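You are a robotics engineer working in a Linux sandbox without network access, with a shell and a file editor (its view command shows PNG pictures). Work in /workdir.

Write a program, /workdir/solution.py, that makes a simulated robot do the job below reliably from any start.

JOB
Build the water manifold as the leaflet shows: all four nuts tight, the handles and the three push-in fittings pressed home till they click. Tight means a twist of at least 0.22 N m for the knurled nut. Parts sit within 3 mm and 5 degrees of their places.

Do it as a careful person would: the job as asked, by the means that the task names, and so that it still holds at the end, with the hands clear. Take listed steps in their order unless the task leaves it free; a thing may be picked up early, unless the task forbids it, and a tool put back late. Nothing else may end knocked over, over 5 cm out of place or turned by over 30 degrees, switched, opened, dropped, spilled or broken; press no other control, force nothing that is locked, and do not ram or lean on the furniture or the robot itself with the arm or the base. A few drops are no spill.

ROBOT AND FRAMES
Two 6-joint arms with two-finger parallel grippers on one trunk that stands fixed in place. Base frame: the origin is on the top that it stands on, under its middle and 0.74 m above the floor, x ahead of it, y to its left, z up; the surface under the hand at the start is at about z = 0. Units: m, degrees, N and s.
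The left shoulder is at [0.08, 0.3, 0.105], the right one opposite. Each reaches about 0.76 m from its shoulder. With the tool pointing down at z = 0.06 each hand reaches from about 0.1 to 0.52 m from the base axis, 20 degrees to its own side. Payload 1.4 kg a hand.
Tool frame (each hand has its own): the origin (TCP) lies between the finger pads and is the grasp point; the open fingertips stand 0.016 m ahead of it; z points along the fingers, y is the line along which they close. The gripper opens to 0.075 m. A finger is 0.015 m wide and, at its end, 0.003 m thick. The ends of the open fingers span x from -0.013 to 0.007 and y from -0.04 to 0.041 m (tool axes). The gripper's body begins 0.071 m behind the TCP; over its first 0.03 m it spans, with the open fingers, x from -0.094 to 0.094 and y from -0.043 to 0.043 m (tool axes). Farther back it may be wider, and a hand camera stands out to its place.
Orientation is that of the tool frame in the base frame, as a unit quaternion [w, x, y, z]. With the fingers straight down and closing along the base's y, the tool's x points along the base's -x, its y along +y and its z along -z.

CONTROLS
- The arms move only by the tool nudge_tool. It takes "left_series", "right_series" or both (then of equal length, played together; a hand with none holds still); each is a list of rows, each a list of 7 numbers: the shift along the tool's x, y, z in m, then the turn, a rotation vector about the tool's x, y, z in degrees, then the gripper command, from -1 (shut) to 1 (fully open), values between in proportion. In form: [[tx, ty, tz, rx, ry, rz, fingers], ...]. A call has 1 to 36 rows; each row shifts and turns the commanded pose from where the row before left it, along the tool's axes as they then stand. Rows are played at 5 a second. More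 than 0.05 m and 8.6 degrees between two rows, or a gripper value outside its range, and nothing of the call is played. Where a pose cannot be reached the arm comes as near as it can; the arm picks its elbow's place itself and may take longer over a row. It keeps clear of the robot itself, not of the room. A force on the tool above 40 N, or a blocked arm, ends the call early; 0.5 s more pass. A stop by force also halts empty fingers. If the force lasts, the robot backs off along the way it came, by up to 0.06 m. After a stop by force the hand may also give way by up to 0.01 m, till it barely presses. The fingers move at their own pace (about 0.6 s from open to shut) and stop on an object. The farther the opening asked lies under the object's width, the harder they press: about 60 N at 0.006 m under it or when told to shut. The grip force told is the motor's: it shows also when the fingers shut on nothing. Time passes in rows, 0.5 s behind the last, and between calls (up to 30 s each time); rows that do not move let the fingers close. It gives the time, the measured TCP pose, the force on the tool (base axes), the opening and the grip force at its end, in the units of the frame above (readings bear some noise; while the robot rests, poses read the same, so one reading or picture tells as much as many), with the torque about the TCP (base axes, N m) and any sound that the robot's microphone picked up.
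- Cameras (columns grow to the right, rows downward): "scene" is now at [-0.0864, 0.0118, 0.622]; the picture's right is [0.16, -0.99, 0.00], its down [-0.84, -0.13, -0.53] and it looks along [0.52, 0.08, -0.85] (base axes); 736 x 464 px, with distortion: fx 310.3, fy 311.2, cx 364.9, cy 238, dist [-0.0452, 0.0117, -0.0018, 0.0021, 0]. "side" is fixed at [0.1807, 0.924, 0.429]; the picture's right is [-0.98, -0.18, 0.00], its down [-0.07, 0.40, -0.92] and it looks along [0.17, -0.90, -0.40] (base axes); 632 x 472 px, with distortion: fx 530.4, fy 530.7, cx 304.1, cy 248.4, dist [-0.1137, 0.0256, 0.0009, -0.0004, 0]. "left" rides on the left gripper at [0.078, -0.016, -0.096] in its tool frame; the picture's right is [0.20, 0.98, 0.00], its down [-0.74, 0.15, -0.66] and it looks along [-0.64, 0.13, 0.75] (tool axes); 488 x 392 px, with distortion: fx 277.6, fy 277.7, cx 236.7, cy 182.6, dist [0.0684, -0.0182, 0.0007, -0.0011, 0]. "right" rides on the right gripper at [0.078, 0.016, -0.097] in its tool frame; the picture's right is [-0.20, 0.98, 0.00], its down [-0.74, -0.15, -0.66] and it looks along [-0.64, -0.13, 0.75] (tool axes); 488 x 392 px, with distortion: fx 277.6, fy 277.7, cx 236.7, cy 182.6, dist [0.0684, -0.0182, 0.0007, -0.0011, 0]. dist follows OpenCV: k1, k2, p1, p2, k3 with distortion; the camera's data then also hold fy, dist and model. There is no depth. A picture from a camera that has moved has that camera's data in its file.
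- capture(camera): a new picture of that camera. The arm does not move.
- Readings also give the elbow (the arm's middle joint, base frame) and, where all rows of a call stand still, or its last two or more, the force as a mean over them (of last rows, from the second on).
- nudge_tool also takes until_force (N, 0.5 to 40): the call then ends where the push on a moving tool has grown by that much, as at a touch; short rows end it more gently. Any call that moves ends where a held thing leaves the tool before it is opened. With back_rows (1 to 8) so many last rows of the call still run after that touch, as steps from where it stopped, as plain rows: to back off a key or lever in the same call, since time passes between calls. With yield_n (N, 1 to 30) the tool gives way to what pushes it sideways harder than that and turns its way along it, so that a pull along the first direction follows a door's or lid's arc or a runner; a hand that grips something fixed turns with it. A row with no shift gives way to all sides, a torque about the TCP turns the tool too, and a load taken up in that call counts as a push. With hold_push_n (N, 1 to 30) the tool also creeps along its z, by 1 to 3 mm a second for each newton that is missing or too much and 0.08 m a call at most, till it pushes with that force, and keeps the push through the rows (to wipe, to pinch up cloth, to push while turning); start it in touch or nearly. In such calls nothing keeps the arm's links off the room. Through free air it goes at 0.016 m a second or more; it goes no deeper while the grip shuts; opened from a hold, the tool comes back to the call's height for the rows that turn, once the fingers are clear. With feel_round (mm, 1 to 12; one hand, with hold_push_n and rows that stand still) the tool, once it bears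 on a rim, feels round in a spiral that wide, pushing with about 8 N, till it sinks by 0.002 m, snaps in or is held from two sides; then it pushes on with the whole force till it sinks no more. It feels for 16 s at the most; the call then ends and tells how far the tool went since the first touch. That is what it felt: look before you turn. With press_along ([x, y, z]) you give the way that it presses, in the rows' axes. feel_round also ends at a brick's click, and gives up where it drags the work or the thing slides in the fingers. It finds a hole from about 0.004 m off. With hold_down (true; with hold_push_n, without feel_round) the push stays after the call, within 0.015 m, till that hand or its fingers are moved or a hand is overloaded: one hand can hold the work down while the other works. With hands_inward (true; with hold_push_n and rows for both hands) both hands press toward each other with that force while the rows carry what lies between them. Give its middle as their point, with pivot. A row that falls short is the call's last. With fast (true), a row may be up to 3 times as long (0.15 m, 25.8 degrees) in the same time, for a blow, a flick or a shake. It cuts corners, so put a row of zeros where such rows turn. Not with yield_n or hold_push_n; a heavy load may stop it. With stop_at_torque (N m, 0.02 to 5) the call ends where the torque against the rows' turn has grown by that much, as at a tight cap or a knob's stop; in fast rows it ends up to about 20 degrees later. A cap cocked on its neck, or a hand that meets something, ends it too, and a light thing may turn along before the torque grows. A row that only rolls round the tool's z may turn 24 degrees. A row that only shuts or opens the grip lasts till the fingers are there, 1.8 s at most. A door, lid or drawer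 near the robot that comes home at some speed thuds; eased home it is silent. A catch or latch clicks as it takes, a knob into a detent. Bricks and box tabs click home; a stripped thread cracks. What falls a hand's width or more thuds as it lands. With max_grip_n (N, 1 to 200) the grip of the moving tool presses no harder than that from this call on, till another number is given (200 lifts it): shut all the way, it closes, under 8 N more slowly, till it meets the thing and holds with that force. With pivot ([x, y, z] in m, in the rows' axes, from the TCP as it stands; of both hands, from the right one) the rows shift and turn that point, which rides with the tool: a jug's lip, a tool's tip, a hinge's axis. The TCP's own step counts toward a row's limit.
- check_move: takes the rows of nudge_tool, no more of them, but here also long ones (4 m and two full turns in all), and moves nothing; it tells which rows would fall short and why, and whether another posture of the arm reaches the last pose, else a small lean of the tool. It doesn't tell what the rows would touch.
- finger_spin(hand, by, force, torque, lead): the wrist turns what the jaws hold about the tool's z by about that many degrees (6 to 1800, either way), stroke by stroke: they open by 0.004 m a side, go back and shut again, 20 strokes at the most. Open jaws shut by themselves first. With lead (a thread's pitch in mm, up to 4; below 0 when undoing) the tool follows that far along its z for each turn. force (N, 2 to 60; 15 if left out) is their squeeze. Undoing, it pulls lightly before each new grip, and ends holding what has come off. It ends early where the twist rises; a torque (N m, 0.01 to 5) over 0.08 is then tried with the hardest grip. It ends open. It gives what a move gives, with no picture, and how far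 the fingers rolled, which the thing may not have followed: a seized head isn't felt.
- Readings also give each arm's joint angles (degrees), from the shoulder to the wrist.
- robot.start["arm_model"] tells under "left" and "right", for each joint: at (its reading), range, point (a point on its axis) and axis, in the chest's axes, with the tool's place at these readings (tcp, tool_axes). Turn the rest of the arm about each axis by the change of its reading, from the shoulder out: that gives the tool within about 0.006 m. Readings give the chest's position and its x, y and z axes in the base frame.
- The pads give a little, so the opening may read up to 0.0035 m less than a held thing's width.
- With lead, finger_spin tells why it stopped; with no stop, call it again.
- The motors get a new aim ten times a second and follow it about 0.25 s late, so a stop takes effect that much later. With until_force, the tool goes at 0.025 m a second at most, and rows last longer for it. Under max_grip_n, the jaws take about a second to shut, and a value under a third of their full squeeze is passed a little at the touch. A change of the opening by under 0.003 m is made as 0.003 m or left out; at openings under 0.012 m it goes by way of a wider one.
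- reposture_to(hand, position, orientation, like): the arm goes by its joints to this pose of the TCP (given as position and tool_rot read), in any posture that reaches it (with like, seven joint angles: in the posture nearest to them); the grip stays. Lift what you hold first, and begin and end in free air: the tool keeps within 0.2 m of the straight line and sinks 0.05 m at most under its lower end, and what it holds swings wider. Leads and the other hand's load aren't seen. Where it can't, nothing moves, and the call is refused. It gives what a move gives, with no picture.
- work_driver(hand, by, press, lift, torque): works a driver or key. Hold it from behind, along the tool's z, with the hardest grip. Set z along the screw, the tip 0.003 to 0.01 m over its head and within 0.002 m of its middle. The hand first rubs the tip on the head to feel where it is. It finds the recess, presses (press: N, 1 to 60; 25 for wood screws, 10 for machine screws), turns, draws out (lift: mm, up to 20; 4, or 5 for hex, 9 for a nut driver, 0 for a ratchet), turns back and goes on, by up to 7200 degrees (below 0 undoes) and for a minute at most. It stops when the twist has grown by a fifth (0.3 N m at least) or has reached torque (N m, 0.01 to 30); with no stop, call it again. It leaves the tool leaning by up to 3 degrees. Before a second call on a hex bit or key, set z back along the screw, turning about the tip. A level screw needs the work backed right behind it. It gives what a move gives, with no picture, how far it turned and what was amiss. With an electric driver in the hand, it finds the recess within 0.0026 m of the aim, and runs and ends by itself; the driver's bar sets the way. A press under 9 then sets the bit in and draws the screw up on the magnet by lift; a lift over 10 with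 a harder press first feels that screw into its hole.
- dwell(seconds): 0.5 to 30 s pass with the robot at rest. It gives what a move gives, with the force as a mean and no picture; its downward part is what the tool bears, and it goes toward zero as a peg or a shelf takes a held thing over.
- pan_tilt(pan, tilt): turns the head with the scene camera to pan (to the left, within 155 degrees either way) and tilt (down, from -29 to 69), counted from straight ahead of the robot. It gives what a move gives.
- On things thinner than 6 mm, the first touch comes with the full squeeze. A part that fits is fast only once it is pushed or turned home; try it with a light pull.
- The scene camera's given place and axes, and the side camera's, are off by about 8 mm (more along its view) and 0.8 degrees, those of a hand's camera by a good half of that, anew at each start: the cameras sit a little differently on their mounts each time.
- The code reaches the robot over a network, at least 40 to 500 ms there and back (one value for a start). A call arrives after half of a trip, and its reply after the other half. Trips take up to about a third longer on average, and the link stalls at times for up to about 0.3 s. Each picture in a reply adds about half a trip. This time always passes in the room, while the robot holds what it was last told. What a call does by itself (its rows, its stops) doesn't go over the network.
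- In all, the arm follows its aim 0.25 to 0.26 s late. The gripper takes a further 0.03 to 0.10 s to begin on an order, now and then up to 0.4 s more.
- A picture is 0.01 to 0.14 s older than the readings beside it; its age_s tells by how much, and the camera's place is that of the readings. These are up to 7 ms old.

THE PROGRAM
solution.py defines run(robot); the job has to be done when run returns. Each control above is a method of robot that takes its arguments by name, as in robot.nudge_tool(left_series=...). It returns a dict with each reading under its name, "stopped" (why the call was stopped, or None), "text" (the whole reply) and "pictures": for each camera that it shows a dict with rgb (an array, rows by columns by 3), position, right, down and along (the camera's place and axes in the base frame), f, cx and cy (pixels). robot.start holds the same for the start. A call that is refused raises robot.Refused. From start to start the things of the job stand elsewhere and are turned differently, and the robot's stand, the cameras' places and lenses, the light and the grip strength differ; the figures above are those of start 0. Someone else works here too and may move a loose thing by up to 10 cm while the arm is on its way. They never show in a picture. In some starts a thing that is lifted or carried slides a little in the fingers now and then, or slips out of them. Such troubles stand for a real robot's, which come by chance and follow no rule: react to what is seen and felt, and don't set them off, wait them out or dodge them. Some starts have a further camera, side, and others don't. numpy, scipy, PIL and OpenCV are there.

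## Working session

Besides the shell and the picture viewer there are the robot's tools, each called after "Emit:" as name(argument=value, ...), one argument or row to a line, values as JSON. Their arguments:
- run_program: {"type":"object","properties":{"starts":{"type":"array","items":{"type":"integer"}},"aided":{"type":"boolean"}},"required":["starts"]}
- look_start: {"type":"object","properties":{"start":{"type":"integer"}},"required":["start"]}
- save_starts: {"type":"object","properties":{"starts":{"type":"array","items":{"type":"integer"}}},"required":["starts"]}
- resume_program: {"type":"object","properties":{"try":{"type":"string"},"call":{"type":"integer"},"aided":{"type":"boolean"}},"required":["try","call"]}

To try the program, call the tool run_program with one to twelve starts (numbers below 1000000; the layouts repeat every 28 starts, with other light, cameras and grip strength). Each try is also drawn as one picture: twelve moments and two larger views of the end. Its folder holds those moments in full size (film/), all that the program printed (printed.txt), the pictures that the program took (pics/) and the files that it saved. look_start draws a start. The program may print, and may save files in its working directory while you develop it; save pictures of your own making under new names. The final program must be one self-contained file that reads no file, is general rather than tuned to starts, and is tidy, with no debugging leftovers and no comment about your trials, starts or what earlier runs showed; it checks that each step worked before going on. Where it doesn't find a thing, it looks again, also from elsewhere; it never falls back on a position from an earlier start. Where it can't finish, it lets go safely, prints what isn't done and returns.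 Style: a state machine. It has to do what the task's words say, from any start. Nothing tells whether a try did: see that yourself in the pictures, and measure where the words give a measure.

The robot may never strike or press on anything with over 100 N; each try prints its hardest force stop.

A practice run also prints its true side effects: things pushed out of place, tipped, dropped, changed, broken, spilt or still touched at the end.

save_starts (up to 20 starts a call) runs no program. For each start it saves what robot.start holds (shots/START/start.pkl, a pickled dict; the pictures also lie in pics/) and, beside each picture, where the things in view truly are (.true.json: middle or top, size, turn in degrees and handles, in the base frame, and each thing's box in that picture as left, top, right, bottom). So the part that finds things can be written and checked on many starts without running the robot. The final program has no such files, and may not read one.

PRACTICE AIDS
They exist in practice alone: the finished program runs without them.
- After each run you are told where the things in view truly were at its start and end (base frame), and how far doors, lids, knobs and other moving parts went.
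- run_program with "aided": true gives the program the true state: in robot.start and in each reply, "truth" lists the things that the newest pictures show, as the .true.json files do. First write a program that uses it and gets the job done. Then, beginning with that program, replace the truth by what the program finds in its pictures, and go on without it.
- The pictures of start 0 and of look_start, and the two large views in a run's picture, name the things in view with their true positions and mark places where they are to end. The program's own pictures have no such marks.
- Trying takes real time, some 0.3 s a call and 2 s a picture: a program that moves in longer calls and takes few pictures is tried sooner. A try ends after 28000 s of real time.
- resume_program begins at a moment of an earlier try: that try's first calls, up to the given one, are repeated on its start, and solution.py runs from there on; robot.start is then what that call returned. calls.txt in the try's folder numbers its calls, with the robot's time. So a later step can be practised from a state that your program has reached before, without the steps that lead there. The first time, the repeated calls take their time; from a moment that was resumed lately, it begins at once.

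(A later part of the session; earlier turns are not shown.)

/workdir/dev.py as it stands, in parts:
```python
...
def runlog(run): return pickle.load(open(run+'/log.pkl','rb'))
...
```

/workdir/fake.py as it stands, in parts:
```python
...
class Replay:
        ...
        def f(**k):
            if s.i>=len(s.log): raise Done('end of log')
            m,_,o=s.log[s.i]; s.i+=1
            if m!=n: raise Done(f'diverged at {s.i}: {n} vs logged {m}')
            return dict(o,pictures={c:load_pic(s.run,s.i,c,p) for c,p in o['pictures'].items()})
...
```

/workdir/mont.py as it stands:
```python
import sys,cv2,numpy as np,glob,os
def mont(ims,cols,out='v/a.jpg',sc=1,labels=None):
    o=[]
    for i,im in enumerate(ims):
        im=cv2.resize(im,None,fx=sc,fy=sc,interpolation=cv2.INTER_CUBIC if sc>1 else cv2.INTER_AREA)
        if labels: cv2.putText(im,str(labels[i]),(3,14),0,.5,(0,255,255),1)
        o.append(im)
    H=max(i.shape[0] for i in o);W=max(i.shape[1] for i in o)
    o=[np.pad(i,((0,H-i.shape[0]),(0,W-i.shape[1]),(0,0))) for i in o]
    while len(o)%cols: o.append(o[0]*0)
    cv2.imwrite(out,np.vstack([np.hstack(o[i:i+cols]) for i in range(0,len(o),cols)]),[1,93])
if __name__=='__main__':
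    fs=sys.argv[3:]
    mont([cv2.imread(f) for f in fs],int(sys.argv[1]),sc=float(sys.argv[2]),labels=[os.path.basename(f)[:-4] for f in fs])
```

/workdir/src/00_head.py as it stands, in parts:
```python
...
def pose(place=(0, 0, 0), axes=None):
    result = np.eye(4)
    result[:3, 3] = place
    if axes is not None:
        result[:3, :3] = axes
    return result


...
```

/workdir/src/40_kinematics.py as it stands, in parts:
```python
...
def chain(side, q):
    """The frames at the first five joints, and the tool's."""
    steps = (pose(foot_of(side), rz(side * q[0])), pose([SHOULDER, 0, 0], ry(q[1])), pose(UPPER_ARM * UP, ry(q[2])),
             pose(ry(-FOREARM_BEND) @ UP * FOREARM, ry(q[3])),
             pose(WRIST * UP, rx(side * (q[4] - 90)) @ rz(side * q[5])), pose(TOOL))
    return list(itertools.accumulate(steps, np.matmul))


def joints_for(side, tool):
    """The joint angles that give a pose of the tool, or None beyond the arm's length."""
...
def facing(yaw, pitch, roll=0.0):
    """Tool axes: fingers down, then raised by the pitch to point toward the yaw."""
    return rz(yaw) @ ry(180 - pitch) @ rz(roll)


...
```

View /workdir/start0/pics/000_scene.png

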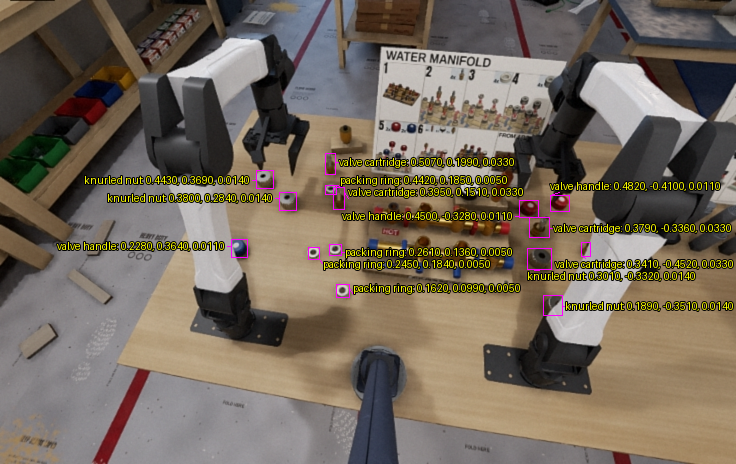

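```bash
cd /workdir && grep -v ' see ' runs/009_start1/say.txt | cut -c1-230 | head -120; cat runs/009_start1/printed.txt | head -30
```

```text
[13] right [-0.5 -0.4  0.4 -3.1 -1.2  1.3] [0.  0.  0.1 0.4 1.2 0. ] [-0.5  0.2 -0.4  0.  -0.5 -0. ] [ 3.9 -0.6 -1.1 -0.1 -0.3  0. ] [ 321.9 -101.    -0.2]
[23] left [-0.8  0.1 -0.1 -0.9 -0.9  0. ] [0.  0.  0.  0.4 0.6 0. ] [ 1.1 -0.7 -0.1  0.2 -0.5  0. ] [-4.4 -1.8  4.6  0.3 -0.4  0.4] [319.2 -99.2   0. ]
[25] plan cartridge [-45.   40.   54.6] 2.37 right 10 [ 345.8 -449.7    0. ] -27.64
[31] grasp err [-0.8  0.9  0.1  0.   0.1  0. ] [ 347.6 -446.6    0. ]
[32] gripped low [ 348.  -445.8    0. ] tilt [ 0. -0.] lag [-0.   0.9  0.1  0.   0.   0. ] F [-1.1, 0.3, -0.1] T [-0.02, -0.02, 0.01] open 13.00 50.00
[34] lifted low [ 340.1 -441.7   38.6] tilt [ 0.5 -0.3] lag [-0.8  0.5 -4.8  0.4  0.6  0.1] F [-4.3, 1.3, -4.1] T [-0.04, -0.12, 0.02] open 13.00 49.50
[35] hold [ 0.3 -0.2 -0.7  0.1 -0.6 -0. ]
[39] align [-0.3 -1.3 -2.9 -0.2 -0.  -0.2] hold [ 0.6 -0.2 -0.8  0.1 -0.8 -0. ]
[41] align [-0.2  0.3  0.4  0.3 -0.  -0. ] hold [ 0.7 -0.1 -0.9  0.1 -0.9 -0. ]
[41] target [275.7 -58.4  54.6]
[42] down 26 low [275.2 -59.   82.3] tilt [0.1 0. ] lag [-0.5 -0.6  1.6 -0.   0.1 -0.1] F [0.9, 0.5, 0.9] T [-0.05, 0.05, 0.03] open 13.00 50.10
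[43] down 21 low [275.7 -59.   77.3] tilt [0.1 0. ] lag [ 0.  -0.6  1.7 -0.   0.1 -0.2] F [0.2, 1.1, 0.0] T [-0.04, 0.06, -0.01] open 13.00 49.80
[44] down 13 low [276.1 -58.8  68.6] tilt [ 0.  -0.1] lag [ 0.4 -0.5  0.9  0.1  0.  -0.1] F [3.0, 5.6, 2.8] T [-0.1, 0.12, -0.12] open 13.00 50.30
[45] down 0 low [275.9 -58.7  57.7] tilt [-0.1 -0.2] lag [ 0.  -0.4  3.   0.2 -0.1 -0.1] F [1.3, 2.2, 2.1] T [-0.05, -0.04, -0.04] open 13.00 49.80
[46] down -4 low [275.8 -58.4  57.6] tilt [-0.1 -0.3] lag [-0.  -0.4  6.9  0.3 -0.1 -0.1] F [0.3, 1.7, 4.8] T [0.02, -0.04, -0.04] open 13.00 50.30
[47] released low [275.  -59.5  54.3] tilt [-0.  -0.3] lag [-0.8 -1.4  3.6  0.3 -0.  -0.1] F [0.1, 0.1, 0.9] T [-0.06, 0.04, -0.03] open 25.90 0.00
[50] inspect cartridge 0.68 [-0.2 -0.2  2.7  0.2 -0.3 -0. ] z 57.29
[50]    truth {'name': 'valve cartridge', 'centre': [0.265, -0.06, 0.089], 'yaw': 22.0, 'tilt': 0, 'foot_top_z': [0.056, 0.122]}
[50] plan ring [-45.   40.   83.6] 3.18 right 10 [198.  176.3   0. ] 73.84
[57] grasp err [ 0.4  0.5  2.8  0.2 -0.1 -0.1] [197.  177.8   0. ]
[58] gripped low [197.4 177.8  -0.6] tilt [ 0.1 -0.3] lag [ 0.5 -0.1 -0.1  0.3  0.  -0.2] F [1.4, 3.6, 1.2] T [-0.02, 0.05, 0.0] open 25.90 49.80
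[60] lifted low [196.2 171.9  23.1] tilt [-0.6 -0.2] lag [-0.5 -0.7 -5.9 -0.6  0.1  0.1] F [-0.2, -1.7, -2.0] T [0.08, 0.01, -0.02] open 25.90 50.40
[61] hold [ 0.1 -0.5 -0.1  0.4 -1.2 -0. ]
[65] align [-1.2 -0.4 -1.4  0.5 -0.5 -0.1] hold [ 0.3 -0.5 -0.1  0.3 -2.   0. ]
[67] align [0.2 0.6 0.1 0.3 0.  0.1] hold [ 0.3 -0.6 -0.1  0.2 -2.3  0. ]
[67] target [276.1 -58.5  83.6]
[68] down 37 low [275.  -58.  121.1] tilt [ 0.2 -0.1] lag [-1.   0.5  0.5  0.1  0.2  0.2] F [6.5, 5.9, 2.6] T [0.02, -0.01, 0.06] open 25.90 50.20
[69] down 32 low [275.4 -58.6 115.7] tilt [ 0.2 -0.1] lag [-0.6 -0.1  0.   0.1  0.2  0.1] F [1.2, 2.0, 1.0] T [-0.08, 0.03, -0.01] open 25.90 50.30
[70] down 18 low [276.  -57.5 102.5] tilt [ 0.  -0.3] lag [-0.1  0.9  0.4  0.3  0.   0.1] F [2.0, 3.1, 2.2] T [-0.07, 0.12, 0.01] open 25.90 49.90
[71] down 0 low [275.8 -57.7  85.2] tilt [ 0.  -0.3] lag [-0.3  0.7  1.5  0.3  0.   0. ] F [1.4, 0.7, 0.3] T [-0.08, 0.07, 0.0] open 25.90 49.80
[72] down -4 low [276.2 -57.7  83.3] tilt [-0.1 -0.3] lag [ 0.1  0.7  3.6  0.3 -0.1  0. ] F [1.4, 2.5, 1.2] T [0.01, -0.04, -0.03] open 25.90 50.20
[73] released low [275.  -59.   81.7] tilt [ 0.3 -0. ] lag [-1.  -0.5  2.1  0.   0.3  0. ] F [1.5, 1.7, 1.1] T [-0.05, 0.07, 0.01] open 38.90 0.00
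[76] inspect ring 0.78 [-0.6  0.  -0.1  0.5 -0.3 -0. ] z 83.46
[76]    truth {'name': 'packing ring', 'centre': [0.264, -0.06, 0.09], 'yaw': -133.0, 'tilt': 0, 'foot_top_z': [0.085, 0.094]}
[76]    truth {'name': 'valve cartridge', 'centre': [0.264, -0.06, 0.089], 'yaw': 23.0, 'tilt': 0, 'foot_top_z': [0.056, 0.122]}
[76] plan nut [-45.   40.   74.6] 2.19 left 14 [357.7 279.6   0. ] -3.91
[85] grasp err [-0.5 -0.6  1.  -0.1  0.1  0.1] [351.  279.8   0. ]
[86] gripped low [351.  279.1  -0.1] tilt [-0.1  0. ] lag [ 0.1 -0.4  0.3 -0.  -0.2 -0. ] F [-0.8, -0.4, 0.3] T [0.03, 0.03, -0.02] open 38.90 50.40
[88] lifted low [341.6 279.5  23.9] tilt [ 0.2 -0. ] lag [-2.  -0.4 -5.3  0.   0.6 -0.2] F [0.5, 0.4, -5.8] T [-0.02, -0.18, -0.06] open 38.90 50.00
[89] hold [-0.2  0.3 -0.1 -0.1 -0.4  0. ]
[93] align [ 0.2  1.4 -1.9  0.4 -0.3 -0.2] hold [-0.1  0.2 -0.3 -0.3 -0.3  0. ]
[95] align [ 0.3  0.  -0.   0.2 -0.2  0.1] hold [-0.1  0.2 -0.4 -0.4 -0.4  0. ]
[95] target [275.7 -59.1  74.6]
[96] down 46 low [275.9 -59.4 120.1] tilt [ 0.2 -0.1] lag [ 0.3 -0.3 -0.5  0.1  0.2  0.1] F [1.6, -2.6, -0.8] T [0.1, -0.01, 0.01] open 38.90 50.60
[97] down 41 low [275.6 -60.  113.8] tilt [ 0.1 -0.2] lag [-0.  -1.  -1.8  0.2  0.1 -0. ] F [2.0, -3.8, 2.8] T [0.09, 0.07, 0.02] open 38.90 50.10
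[98] down 23 low [275.4 -58.6  95.5] tilt [ 0.2 -0.2] lag [-0.2  0.4 -2.1  0.2  0.2  0.1] F [2.0, -2.5, -0.5] T [0.04, 0.02, 0.02] open 38.90 49.90
[99] down 0 low [274.6 -58.3  80.2] tilt [ 0.  -0.2] lag [-1.   0.8  5.6  0.2  0.   0. ] F [3.6, -6.4, 5.3] T [0.37, 0.04, -0.04] open 38.40 47.60
[100] down -4 low [274.7 -58.3  80.1] tilt [-0.2  0.3] lag [-0.9  1.   9.4 -0.3 -0.2 -0. ] F [0.9, -1.9, 3.0] T [0.4, -0.09, -0.01] open 38.40 48.10
[101] released low [274.7 -58.3  80.3] tilt [-0.3  0.2] lag [-1.   1.   9.6 -0.2 -0.3 -0.2] F [-0.6, -0.2, 0.5] T [-0.02, 0.03, 0.01] open 51.60 0.00
[104] inspect nut 0.84 [-0.6  0.6  6.3 -0.5 -0.5  0. ] z 80.87
[104]    truth {'name': 'packing ring', 'centre': [0.265, -0.061, 0.09], 'yaw': -133.0, 'tilt': 0, 'foot_top_z': [0.085, 0.094]}
[104]    truth {'name': 'valve cartridge', 'centre': [0.265, -0.061, 0.089], 'yaw': 23.0, 'tilt': 0, 'foot_top_z': [0.056, 0.122]}
[104]    truth {'name': 'knurled nut', 'centre': [0.265, -0.06, 0.093], 'yaw': -93.0, 'tilt': 0, 'foot_top_z': [0.08, 0.107]}
[114] round nut low [275.8 -58.8  99.2] tilt [ 0.  -0.2] lag [-0.1  0.1 -0.  -0.1 -0.   0. ] F [0.9, 0.5, 0.7] T [-0.01, 0.0, 0.01] open 54.70 0.00
[115]   >> finger_spin fingers rolled: 103.0 | strokes: 5 | stopped: the arm has no room for the strokes
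[115] spun low [277.3 -65.3  96.2] tilt [-0.2 -0.1] lag [  -2.    -5.1   -8.    -3.8   -5.9 -126.6] F [-0.5, 1.1, -0.4] T [-0.05, -0.13, 0.05] open 38.90 19.20
[116] still low [277.2 -65.3  96.1] tilt [-0.2 -0.1] lag [-0.1  0.  -0.1  0.   0.   0. ] F [1.0, 1.1, 0.5] T [-0.01, -0.01, 0.09] open 54.70 0.00
[119] inspect nut 0.85 [-0.6 -0.5  6.   0.4 -0.8 -0. ] z 80.60
[119]    truth {'name': 'packing ring', 'centre': [0.265, -0.061, 0.09], 'yaw': -133.0, 'tilt': 0, 'foot_top_z': [0.085, 0.094]}
[119]    truth {'name': 'valve cartridge', 'centre': [0.265, -0.061, 0.089], 'yaw': 23.0, 'tilt': 0, 'foot_top_z': [0.056, 0.122]}
[119]    truth {'name': 'knurled nut', 'centre': [0.265, -0.06, 0.093], 'yaw': 168.0, 'tilt': 0, 'foot_top_z': [0.079, 0.106]}
[119] plan red handle [-45.   40.  104.6] 0.49 right 10 [ 440.  -463.1    0. ] -23.23
[126] grasp err [-0.5 -1.4  1.5 -0.1 -0.3 -0.3] [ 440.8 -463.     0. ]
[127] gripped low [ 440.4 -464.     0.1] tilt [ 0. -0.] lag [ 0.   0.1  0.2  0.  -0.1 -0.1] F [-0.5, -1.1, 0.3] T [0.02, -0.03, 0.05] open 36.70 49.70
[129] lifted low [ 435.8 -462.2   24.6] tilt [0.  0.1] lag [ 0.2  0.3 -4.8  0.2  0.5 -0.1] F [-0.2, 0.2, -1.5] T [0.0, -0.03, 0.02] open 36.70 50.00
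[130] hold [-0.3 -0.5  0.2 -0.2 -0.7  0. ]
[134] align [ 0.5  1.4 -0.6 -0.  -0.  -0.1] hold [-0.3 -0.6  0.3 -0.1 -0.9  0. ]
[136] align [-0.2 -0.2 -0.1  0.1 -0.  -0.2] hold [-0.2 -0.6  0.3 -0.  -1.1 -0. ]
[136] target [275.5 -59.1 104.6]
[137] down 16 low [275.9 -59.3 122.4] tilt [-0.1 -0.1] lag [ 0.3 -0.3  1.7  0.1 -0.1 -0.2] F [1.2, 1.4, 1.2] T [-0.07, 0.08, -0.02] open 36.70 50.00
[138] down 11 low [275.9 -59.4 116.7] tilt [ 0.  -0.1] lag [ 0.4 -0.4  1.   0.1  0.  -0.1] F [3.5, 4.2, 3.9] T [-0.11, 0.1, 0.02] open 36.70 49.90
[139] down 8 low [275.2 -59.  113.6] tilt [0.1 0.1] lag [-0.3  0.1  1.  -0.1  0.1 -0.1] F [1.4, 1.3, 0.7] T [-0.04, 0.06, -0.01] open 36.70 50.60
[140] down 0 low [275.4 -58.3 110.1] tilt [-0.  -0.1] lag [-0.1  0.6  5.4  0.1 -0.1 -0.1] F [4.1, 4.1, 7.9] T [-0.04, 0.03, 0.0] open 36.70 50.00
[141] down -4 low [275.7 -58.4 109.9] tilt [-0.5 -0.7] lag [ 0.1  0.3  9.   0.7 -0.5 -0.1] F [1.0, 1.1, 9.2] T [-0.05, 0.09, 0.04] open 36.70 50.40
[142]   >> nudge_tool heard: snap
[142] pushed low [275.9 -58.6 103.5] tilt [-2.4 -2.7] lag [-0.4 -0.4  1.8  2.7 -2.4 -0.2] F [-2.6, -1.0, 26.2] T [0.03, -0.07, -0.01] open 36.70 49.60
[143] released low [275.9 -59.4  56.2] tilt [1.  1.1] lag [  0.8   1.2 -45.9  -3.8   3.4   0. ] F [1.2, 1.6, 0.9] T [-0.08, 0.05, -0.02] open 49.70 0.10
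[146] inspect red handle 0.77 [-0.  -0.5  5.1  0.6 -0.7 -0. ] z 109.72
[146]    truth {'name': 'packing ring', 'centre': [0.265, -0.061, 0.09], 'yaw': -133.0, 'tilt': 0, 'foot_top_z': [0.085, 0.094]}
[146]    truth {'name': 'valve cartridge', 'centre': [0.265, -0.06, 0.089], 'yaw': 23.0, 'tilt': 0, 'foot_top_z': [0.056, 0.122]}
[146]    truth {'name': 'knurled nut', 'centre': [0.265, -0.06, 0.093], 'yaw': 168.0, 'tilt': 0, 'foot_top_z': [0.079, 0.106]}
[146]    truth {'name': 'valve handle', 'centre': [0.265, -0.06, 0.121], 'yaw': -20.0, 'tilt': 0, 'foot_top_z': [0.11, 0.132]}
[146] plan gauge [  45. -112.   57.] 1.64 right 10 [ 472.8 -167.4    7.2] 57.80
[153] grasp err [-0.2 -0.4 -1.5 -0.   0.2  0. ] [ 473.5 -169.1    5.4]
[154] gripped low [ 473.3 -168.9    5.5] tilt [-0.  0.] lag [-0.2 -0.2 -0.5  0.   0.1  0.2] F [0.9, 0.2, 0.5] T [0.01, -0.01, -0.01] open 48.50 49.90
[156] lifted low [ 473.5 -168.8   32.7] tilt [0.8 0.6] lag [-0.1  0.3 -2.9 -0.1  0.2  0. ] F [-5.0, -0.3, -2.6] T [0.0, -0.05, 0.02] open 48.50 49.60
[157] hold [-1.  -0.6  0.1 -0.4  0.9  0. ]
[160] align [ 0.9 -0.6 -2.4  0.3  0.3  0.1] hold [-1.1 -0.6  0.2 -0.4  1.   0. ]
[162] align [-0.6 -0.1 -0.3 -0.1  0.1 -0.3] hold [-1.1 -0.6  0.2 -0.4  1.   0. ]
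[162] target [ 366.  -210.3   57. ]
[163] down 16 low [ 365.  -210.9   73.3] tilt [ 0.2 -0. ] lag [-0.9 -0.7  0.4  0.   0.2 -0.1] F [2.6, 0.7, 1.2] T [-0.04, 0.07, 0.0] open 48.50 50.10
[164] down 11 low [ 365.4 -210.5   69.3] tilt [0.1 0.1] lag [-0.5 -0.2  1.3 -0.1  0.1 -0.1] F [2.0, 0.3, -0.3] T [-0.02, 0.04, -0.03] open 48.50 50.20
[165] down 8 low [ 365.9 -210.    66.2] tilt [ 0.  -0.1] lag [-0.   0.3  1.2  0.1 -0.  -0. ] F [0.4, 0.9, -0.1] T [-0.05, 0.05, -0.01] open 48.50 50.00
[166] down 0 low [ 366.2 -209.8   59.3] tilt [-0.1 -0. ] lag [ 0.1  0.4  2.2  0.1 -0.1  0.1] F [1.2, 0.3, 0.4] T [-0.01, 0.02, -0.01] open 48.50 50.20
[167] down -4 low [ 366.5 -210.1   56.4] tilt [-0.2 -0.1] lag [ 0.4  0.1  3.4  0.1 -0.2  0.1] F [1.7, 0.4, 2.4] T [-0.01, 0.04, -0.01] open 48.50 50.30
[168]   >> nudge_tool heard: snap
[168] pushed low [ 369.4 -209.4   52. ] tilt [-2.5 -0.9] lag [ 1.5  0.3 -1.8  0.9 -2.5 -0.1] F [-2.3, -0.5, 26.7] T [0.11, -0.02, -0.08] open 48.50 49.80
[169]   >> nudge_tool stops so far: 1, the hardest at 96 N | stopped in row 1 (right hand): the force on the tool passed its limit at 96 N (the readings are from after the stop); the commanded pose is now the measured one
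[169] Traceback (most recent call last):
  File "solution.py", line 1252, in run
    try: _run(Logged(robot))
         ~~~~^^^^^^^^^^^^^^^
  File "solution.py", line 1226, in run
    release(c,arm,home,T,depth+(50 if kind is ARRESTER else 15))
    ~~~~~~~^^^^^^^^^^^^^^^^^^^^^^^^^^^^^^^^^^^^^^^^^^^^^^^^^^^^^
  File "solution.py", line 1192, in release
    p=arm.load; arm.set_jaws(p.kind.width+12); arm.load=None; p.home=pose(home); st(arm,'released')
                ~~~~~~~~~~~~^^^^^^^^^^^^^^^^^
  File "solution.py", line 931, in set_jaws
    return self.follow([self.aim] * 3, **options)
           ~~~~~~~~~~~^^^^^^^^^^^^^^^^^^^^^^^^^^^
  File "solution.py", line 885, in follow
    raise Trouble(self.reply["stopped"])
<run_path>.Trouble: stopped in row 1 (right hand): the force on the tool passed its limit at 96 N (the readings are from after the stop); the commanded pose is now the measured one

[169] cpu 13.49
solution.py", line 931, in set_jaws
    return self.follow([self.aim] * 3, **options)
           ~~~~~~~~~~~^^^^^^^^^^^^^^^^^^^^^^^^^^^
  File "solution.py", line 885, in follow
    raise Trouble(self.reply["stopped"])
<run_path>.Trouble: stopped in row 1 (right hand): the force on the tool passed its limit at 96 N (the readings are from after the stop); the commanded pose is now the measured one
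```

View /workdir/runs/009_start1/film.png

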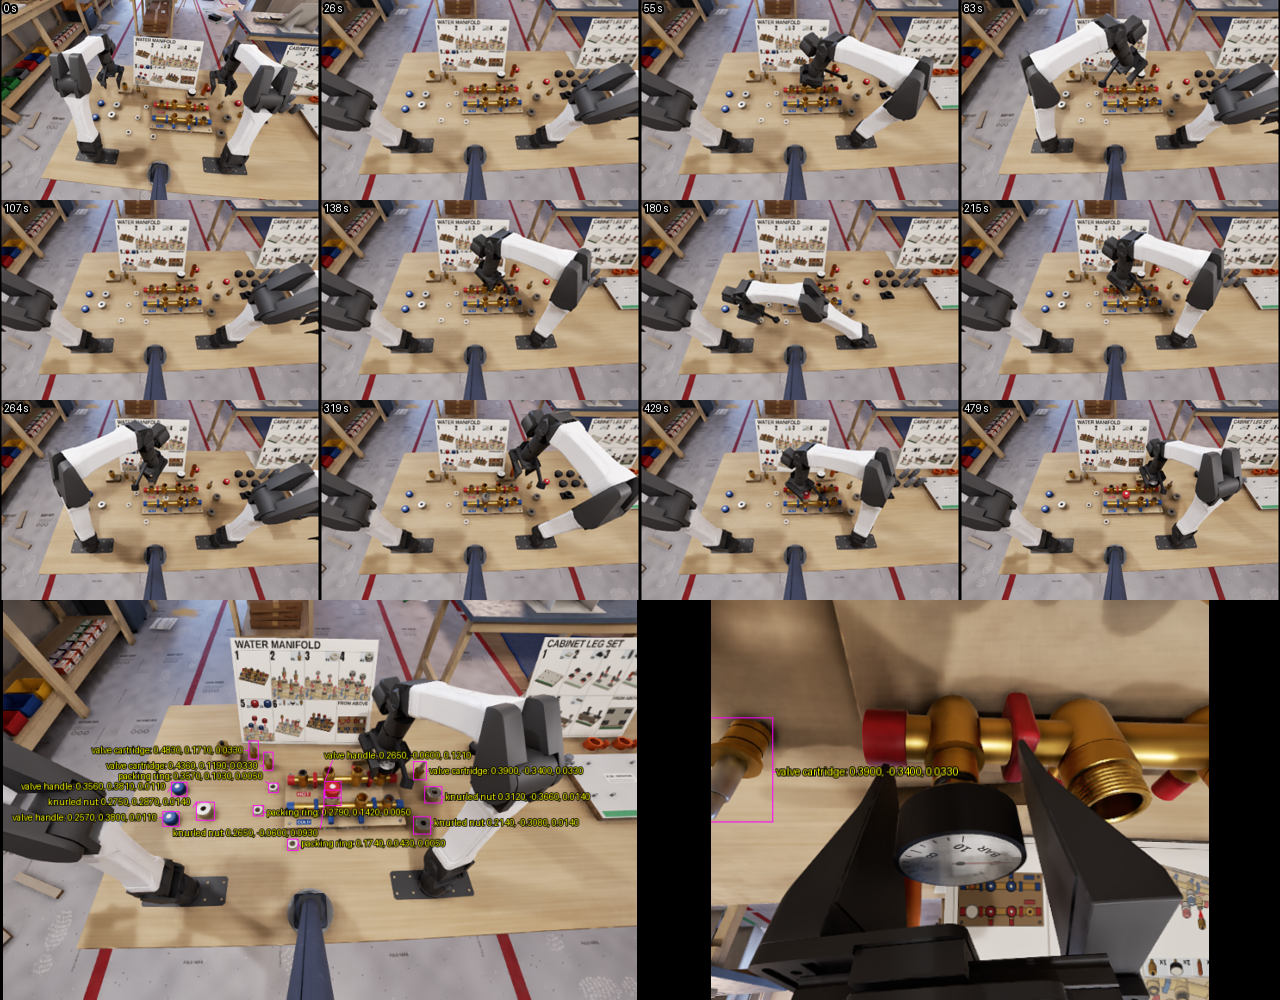

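```bash
cd /workdir && cat > /tmp/t.py <<'E'
from dev import *
L=runlog('runs/009_start1')
for i in (103,104,113,114,115,118):
    n,k,o=L['log'][i]; print(i+1,n,[ (t['name'],t.get('yaw')) for t in o.get('truth') or [] if 'nut' in t['name']], list(o.keys()) if i==114 else '')
print(L['log'][114][2]['text'][:1500])
for s in (1,-1):
    q=joints_for(s, pose([60, -550 * s, 200], facing(-90 * s, 15))); print(q,[f[:3,3] for f in chain(s,q)])
E
PYTHONPATH=. python3 /tmp/t.py; cat stiff.py | head -30; cat det0.py
```

```text
from dev import *
L=runlog('runs/009_start9')['log'];h='right'
aim=toolT(L[42][2],h)
for i in range(44,49):
    n,k,o=L[i]
    for r in k[h+'_series']: aim=aim@screw(np.array(r[:6])*[1e3,1e3,1e3,1,1,1])
    T=toolT(o,h);q=joints_for(1,T);dq=q-joints_for(1,aim)
    J=np.array([difference(chain(1,q+.01*u)[-1],T)/.01 for u in np.eye(6)]);tau=np.degrees(J[:,:3]/1e3)@o[h+'_ft_force']+J[:,3:]@o[h+'_torque']
    print(dq,tau,tau/np.radians(dq))
from dev import *
from tr import truth
from multiprocessing import Pool
NM={'valve cartridge':'cartridge','packing ring':'ring','knurled nut':'nut','valve handle':'handle'}
def one(st):
    pic,b,f=scene_pic(start_of(st)['pictures']['scene']);t=time.time();l=find_leaflet(pic,b)
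    sc=placed(BOARD,on_bench(b))+placed(LEAFLET,on_bench(l) if l is not None else on_bench(b)@pose([225,0,0]))
    ov=Overview(pic,(-150,-650),(820,650),3.);out=[]
    T=[(NM.get(k[0]),1e3*np.array(k[1][:2])) for k in truth(st)]
    vis=[(NM.get(t['name']),1e3*np.array(t['centre'][:2])) for t in json.load(open(f'shots/{st}/pics/000_scene.true.json'))['things']]
    pic.hide(placed(BOARD,on_bench(b)),0)
    for k in KINDS: ov.find(k,sc,1 if k.rest else 2 if 'handle' in k.name else 4,.5)
    for k in KINDS: ov.find(k,sc,2,.1)
    for kn,s,p in ov.scores: out.append((kn,s,p,min([norm(p-q) for n,q in T if n and n in kn]+[999])))
    miss=[(n,q) for n,q in vis if n and not any(n in o[0] and norm(o[2]-q)<35 for o in out)]
    return st,out,miss,pic,time.time()-t,l
if __name__=='__main__':
    R=Pool(2).map(one,list(map(int,sys.argv[1:])) or STARTS);print('time',R[0][4],'noleaf',[r[0] for r in R if r[5] is None]);ims=[];lab=[]
    def crop(r,p,z,t): ims.append(cv2.getRectSubPix(np.clip(r[3].rgb[...,::-1],0,255).astype(np.uint8),(50,50),tuple(map(float,r[3].pixels(np.r_[p,z])))));lab.append(t)
    for k in KINDS:
        if k.rest:
            L=[([o for o in r[1] if o[0]==k.name]+[(0,0,np.zeros(2))]*2,r) for r in R];tp=sorted([(l[0][1],r[0],l[0][2],r) for l,r in L],key=lambda x:x[0]);fp=sorted([(l[1][1],r[0],l[1][2],r) for l,r in L],key=lambda x:-x[0])
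        else:
            tp=sorted([(o[1],r[0],o[2],r) for r in R for o in r[1] if o[0]==k.name and o[3]<35 and not any(u[0]==k.name and u[1]>o[1] and norm(u[2]-o[2])<35 for u in r[1])],key=lambda x:x[0])
            fp=sorted([(o[1],r[0],o[2],r) for r in R for o in r[1] if o[0]==k.name and o[3]>=35],key=lambda x:-x[0])
        print(k.name,len(tp),'med %.2f'%tp[len(tp)//2][0],'TP',' '.join('%.2f'%t[0] for t in tp[:8]),'FP',' '.join('%.2f'%t[0] for t in fp[:8]))
        for t in tp[:6]: crop(t[3],t[2],k.height/2,'T%.2f s%d'%t[:2])
        for t in (fp+tp)[:6]: crop(t[3],t[2],k.height/2,'F%.2f s%d'%t[:2])
    M=[(r,m) for r in R for m in r[2]];print(len(M),'missed')
    for r,m in M[:12]: crop(r,m[1],10,m[0][:4]+str(r[0]))
    mont(ims,12,sc=2.3,labels=lab)Traceback (most recent call last):
  File "/tmp/t.py", line 1, in <module>
    from dev import *
  File "/workdir/dev.py", line 4, in <module>
    for _f in sorted(_g.glob('/workdir/src/*.py')): exec(compile(open(_f).read(),_f,'exec'))
                                                    ~~~~^^^^^^^^^^^^^^^^^^^^^^^^^^^^^^^^^^^^
  File "/workdir/src/00_head.py", line 8, in <module>
    import cv2
ModuleNotFoundError: No module named 'cv2'
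```

```bash
cd /workdir && echo $PYTHONPATH; cp /tmp/t.py t.py && python3 t.py; python3 stiff.py
```

```text
104 capture [('knurled nut', -93.0), ('knurled nut', -81.0), ('knurled nut', -86.0), ('knurled nut', -93.0)] 
105 nudge_tool [('knurled nut', -93.0), ('knurled nut', -81.0), ('knurled nut', -86.0), ('knurled nut', -93.0)] 
114 nudge_tool [('knurled nut', -93.0), ('knurled nut', -81.0), ('knurled nut', -86.0), ('knurled nut', -93.0)] 
115 finger_spin [('knurled nut', 168.0), ('knurled nut', -81.0), ('knurled nut', -86.0), ('knurled nut', -93.0)] ['stopped', 'text', 't', 'left_position', 'left_tool_rot', 'left_ft_force', 'left_torque', 'left_opening', 'left_grip_force', 'left_joint angles', 'left_elbow', 'right_position', 'right_tool_rot', 'right_ft_force', 'right_torque', 'right_opening', 'right_grip_force', 'right_joint angles', 'right_elbow', 'chest position', 'chest axes', 'head pan, tilt', 'fingers rolled', 'strokes', 'truth', 'pictures']
116 nudge_tool [('knurled nut', 168.0), ('knurled nut', -81.0), ('knurled nut', -86.0), ('knurled nut', -93.0)] 
119 capture [('knurled nut', 168.0), ('knurled nut', -81.0), ('knurled nut', -86.0), ('knurled nut', -93.0)] 
t: 365.5
left_position: [0.06, 0.5504, 0.1931]
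left_tool_rot: [0.09, -0.701, 0.703, 0.085]
left_ft_force: [0.4, 1.3, 0.4]
left_torque: [-0.04, -0.02, 0.02]
left_opening: 0.0749
left_grip_force: 0.1
left_joint angles: [-90.2, -6.2, 0.0, 93.9, 78.0, 89.6, -0.3]
left_elbow: [0.06, 0.2918, 0.368]
right_position: [0.2708, -0.0745, 0.096]
right_tool_rot: [0.001, 0.623, 0.782, -0.03]
right_ft_force: [-0.5, 1.1, -0.4]
right_torque: [-0.05, -0.13, 0.05]
right_opening: 0.0389
right_grip_force: 19.2
right_joint angles: [40.0, 6.5, 0.0, 104.0, 72.8, 90.7, 117.1]
right_elbow: [0.0979, -0.2681, 0.367]
chest position: [-0.0001, -0.0001, 0.105]
chest axes: [[1.0, 0.0, 0.0], [0.0, 1.0, 0.0], [0.0, 0.0, 1.0]]
head pan, tilt: [-3.0, 58.0]
fingers rolled: 103.0
strokes: 5
stopped: the arm has no room for the strokes
[-90.     -6.547  92.715  78.831  90.      0.   ] [array([  60., -300.,  105.]), array([  60., -320.,  105.]), array([  60.   , -289.9  ,  367.279]), array([  60.   , -530.307,  443.5  ]), array([  60.   , -549.459,  372.022]), array([  60., -550.,  200.])]
[-90.     -6.547  92.715  78.831  90.      0.   ] [array([ 60., 300., 105.]), array([ 60., 320., 105.]), array([ 60.   , 289.9  , 367.279]), array([ 60.   , 530.307, 443.5  ]), array([ 60.   , 549.459, 372.022]), array([ 60., 550., 200.])]
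[ 0.187 -0.439 -0.662  0.652  0.29   0.194] [-0.146 -0.85  -1.132 -0.297  0.103 -0.03 ] [-44.708 110.823  97.988 -26.111  20.385  -8.941]
[ 0.131 -0.799 -1.315  1.301  0.334  0.231] [ 0.036 -2.13  -2.336 -0.397  0.04   0.02 ] [ 15.529 152.842 101.829 -17.501   6.778   4.867]
[ 0.087 -1.967 -1.761  1.946  0.154  0.18 ] [ 0.313 -2.487 -2.175  0.039 -0.088  0.013] [207.565  72.434  70.777   1.16  -32.895   3.983]
[ 0.131 -3.1   -3.291  3.629  0.241  0.15 ] [ 0.188 -4.674 -4.758 -0.375 -0.02   0.033] [82.13  86.384 82.828 -5.92  -4.813 12.541]
[ 0.156 -4.023 -3.025  3.356  0.184  0.217] [-0.096 -5.055 -4.288  0.33   0.061 -0.013] [-35.244  71.991  81.203   5.635  19.016  -3.529]
```

```bash
cd /workdir && grep ' see ' runs/009_start1/say.txt | cut -c1-110 | awk '{printf "%s %s %s %s %s %s %s %s| ", $1,$3,$4,$5,$6,$7,$8,($3=="red"||$3=="blue")?$9:""; if (NR%3==0) print ""}'; echo; grep ' see ' runs/008_start5/say.txt | awk '{printf "%s %s %s %s %s %s %s %s| ", $1,$3,$4,$5,$6,$7,$8,($3=="red"||$3=="blue")?$9:""; if (NR%3==0) print ""}' | tail -22; cat e1.py
```

```text
[6] board ok 0.67 n365 vis0.75 m1 | [6] arrester ok 0.91 n43 vis1.00 m0 | [6] gauge ok 0.57 n31 vis1.00 m0 | 
[6] vent ok 0.92 n49 vis1.00 m0 | [6] cartridge ok 0.82 n48 vis0.83 m0 | [6] cartridge ok 0.84 n50 vis0.81 m0 | 
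[6] cartridge ok 0.78 n43 vis0.81 m0 | [6] cartridge ok 0.72 n41 vis0.84 m0 | [6] red handle ok 0.89 n32 vis0.97 m0| 
[6] red handle ok 0.91 n11 vis0.38 m0| [6] blue handle ok 0.88 n32 vis0.95 m0| [6] blue handle ok 0.94 n36 vis0.95 m0| 
[6] ring ok 0.93 n45 vis1.00 m0 | [6] ring ok 0.86 n42 vis1.00 m0 | [6] ring ok 0.86 n39 vis1.00 m0 | 
[6] ring ok 0.84 n36 vis1.00 m0 | [6] nut ok 0.94 n63 vis1.00 m0 | [6] nut ok 0.93 n58 vis1.00 m0 | 
[6] nut ok 0.94 n59 vis1.00 m0 | [6] nut ok 0.91 n60 vis1.00 m0 | [9] fingers ok 0.79 n251 vis0.99 m3 | 
[9] board ok 0.70 n277 vis0.31 m3 | [11] fingers ok 0.93 n296 vis1.00 m1 | [11] board ok 0.80 n862 vis0.62 m14 | 
[13] fingers ok 0.91 n290 vis1.00 m1 | [13] board ok 0.74 n582 vis0.54 m9 | [19] fingers ok 0.92 n271 vis0.93 m7 | 
[19] board ok 0.74 n450 vis0.43 m3 | [21] fingers ok 0.83 n266 vis1.00 m2 | [21] board ok 0.74 n686 vis0.57 m3 | 
[23] fingers ok 0.87 n276 vis1.00 m3 | [23] board ok 0.76 n753 vis0.56 m8 | [27] cartridge ok 0.77 n150 vis0.78 m2 | 
[30] cartridge ok 0.76 n179 vis0.79 m1 | [33] load ok 0.68 n125 vis0.60 m0 | [35] load ok 0.76 n148 vis0.63 m1 | 
[39] load ok 0.71 n138 vis0.63 m0 | [39] board ok 0.72 n569 vis0.47 m4 | [41] load ok 0.72 n140 vis0.62 m0 | 
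[41] board ok 0.74 n571 vis0.45 m1 | [50] board ok 0.75 n611 vis0.48 m2 | [53] ring ok 0.88 n152 vis1.00 m1 | 
[56] ring ok 0.78 n147 vis1.00 m2 | [59] load ok 0.68 n116 vis0.88 m1 | [61] load ok 0.50 n88 vis0.91 m0 | 
[65] load ok 0.66 n118 vis0.91 m1 | [65] board ok 0.76 n589 vis0.45 m1 | [67] load ok 0.68 n123 vis0.91 m0 | 
[67] board ok 0.74 n575 vis0.45 m1 | [76] board ok 0.75 n596 vis0.46 m1 | [81] nut ok 0.76 n218 vis1.00 m8 | 
[84] nut ok 0.72 n218 vis1.00 m5 | [87] load ok 0.82 n251 vis1.00 m0 | [89] load ok 0.85 n260 vis1.00 m0 | 
[93] load ok 0.82 n252 vis1.00 m1 | [93] board ok 0.76 n603 vis0.46 m3 | [95] load ok 0.82 n253 vis1.00 m0 | 
[95] board ok 0.76 n608 vis0.45 m10 | [104] board ok 0.75 n685 vis0.51 m0 | [111] board ok 0.71 n538 vis0.44 m1 | 
[113] board ok 0.72 n570 vis0.43 m0 | [119] board ok 0.72 n530 vis0.44 m1 | [122] red handle ok 0.92 n124 vis0.96 m2| 
[125] red handle ok 0.90 n139 vis0.96 m1| [128] load ok 0.88 n119 vis0.80 m1 | [130] load ok 0.90 n123 vis0.81 m0 | 
[134] load ok 0.87 n123 vis0.84 m0 | [134] board ok 0.75 n445 vis0.37 m1 | [136] load ok 0.79 n112 vis0.84 m0 | 
[136] board ok 0.73 n452 vis0.36 m0 | [146] board ok 0.63 n448 vis0.37 m0 | [149] gauge ok 0.83 n248 vis0.97 m2 | 
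[152] gauge ok 0.83 n241 vis1.00 m1 | [155] load ok 0.77 n203 vis0.91 m2 | [157] load ok 0.78 n218 vis0.97 m0 | 
[160] load ok 0.74 n200 vis0.93 m0 | [160] board ok 0.78 n367 vis0.34 m2 | [162] load ok 0.75 n205 vis0.95 m0 | 
[162] board ok 0.78 n354 vis0.29 m1 | 
def run(robot):
    c=begin(robot); V=[]
    for arm in c.arms:
        arm.jaws=75
        for p in c.loose():
            at=c.frame(p)[:3,3]
            if (at[1]>-50)!=(arm.side<0): continue
            for up,yaw in ((70,0),(24,-25),(22,25)):
                for pitch in (10,18,26,34):
                    T=pose(at+UP*(p.kind.height+up),facing(arm.heading(at)+yaw,pitch)); q=arm.solve(T)
                    if q is not None and c.room(arm,q,c.scenery([p]),75)>14: break
                else: continue
                c.travel(arm,q); pic=c.look(arm); c.sight_part(pic,arm.camera,p)
                DUMP[-1].update(cam=arm.camera(),frame=c.frame(p),id=c.parts.index(p),q=arm.joints,mount=arm.mount())
        c.park(arm)
        say(arm.name,*[c.belief[arm.name,k] for k in('offsets','sag','stand','mount')],c.belief['board'],c.belief['scene'])
    for p in c.parts: say(p.kind.name,c.belief[p])grep: runs/008_start5/say.txt: No such file or directory
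```

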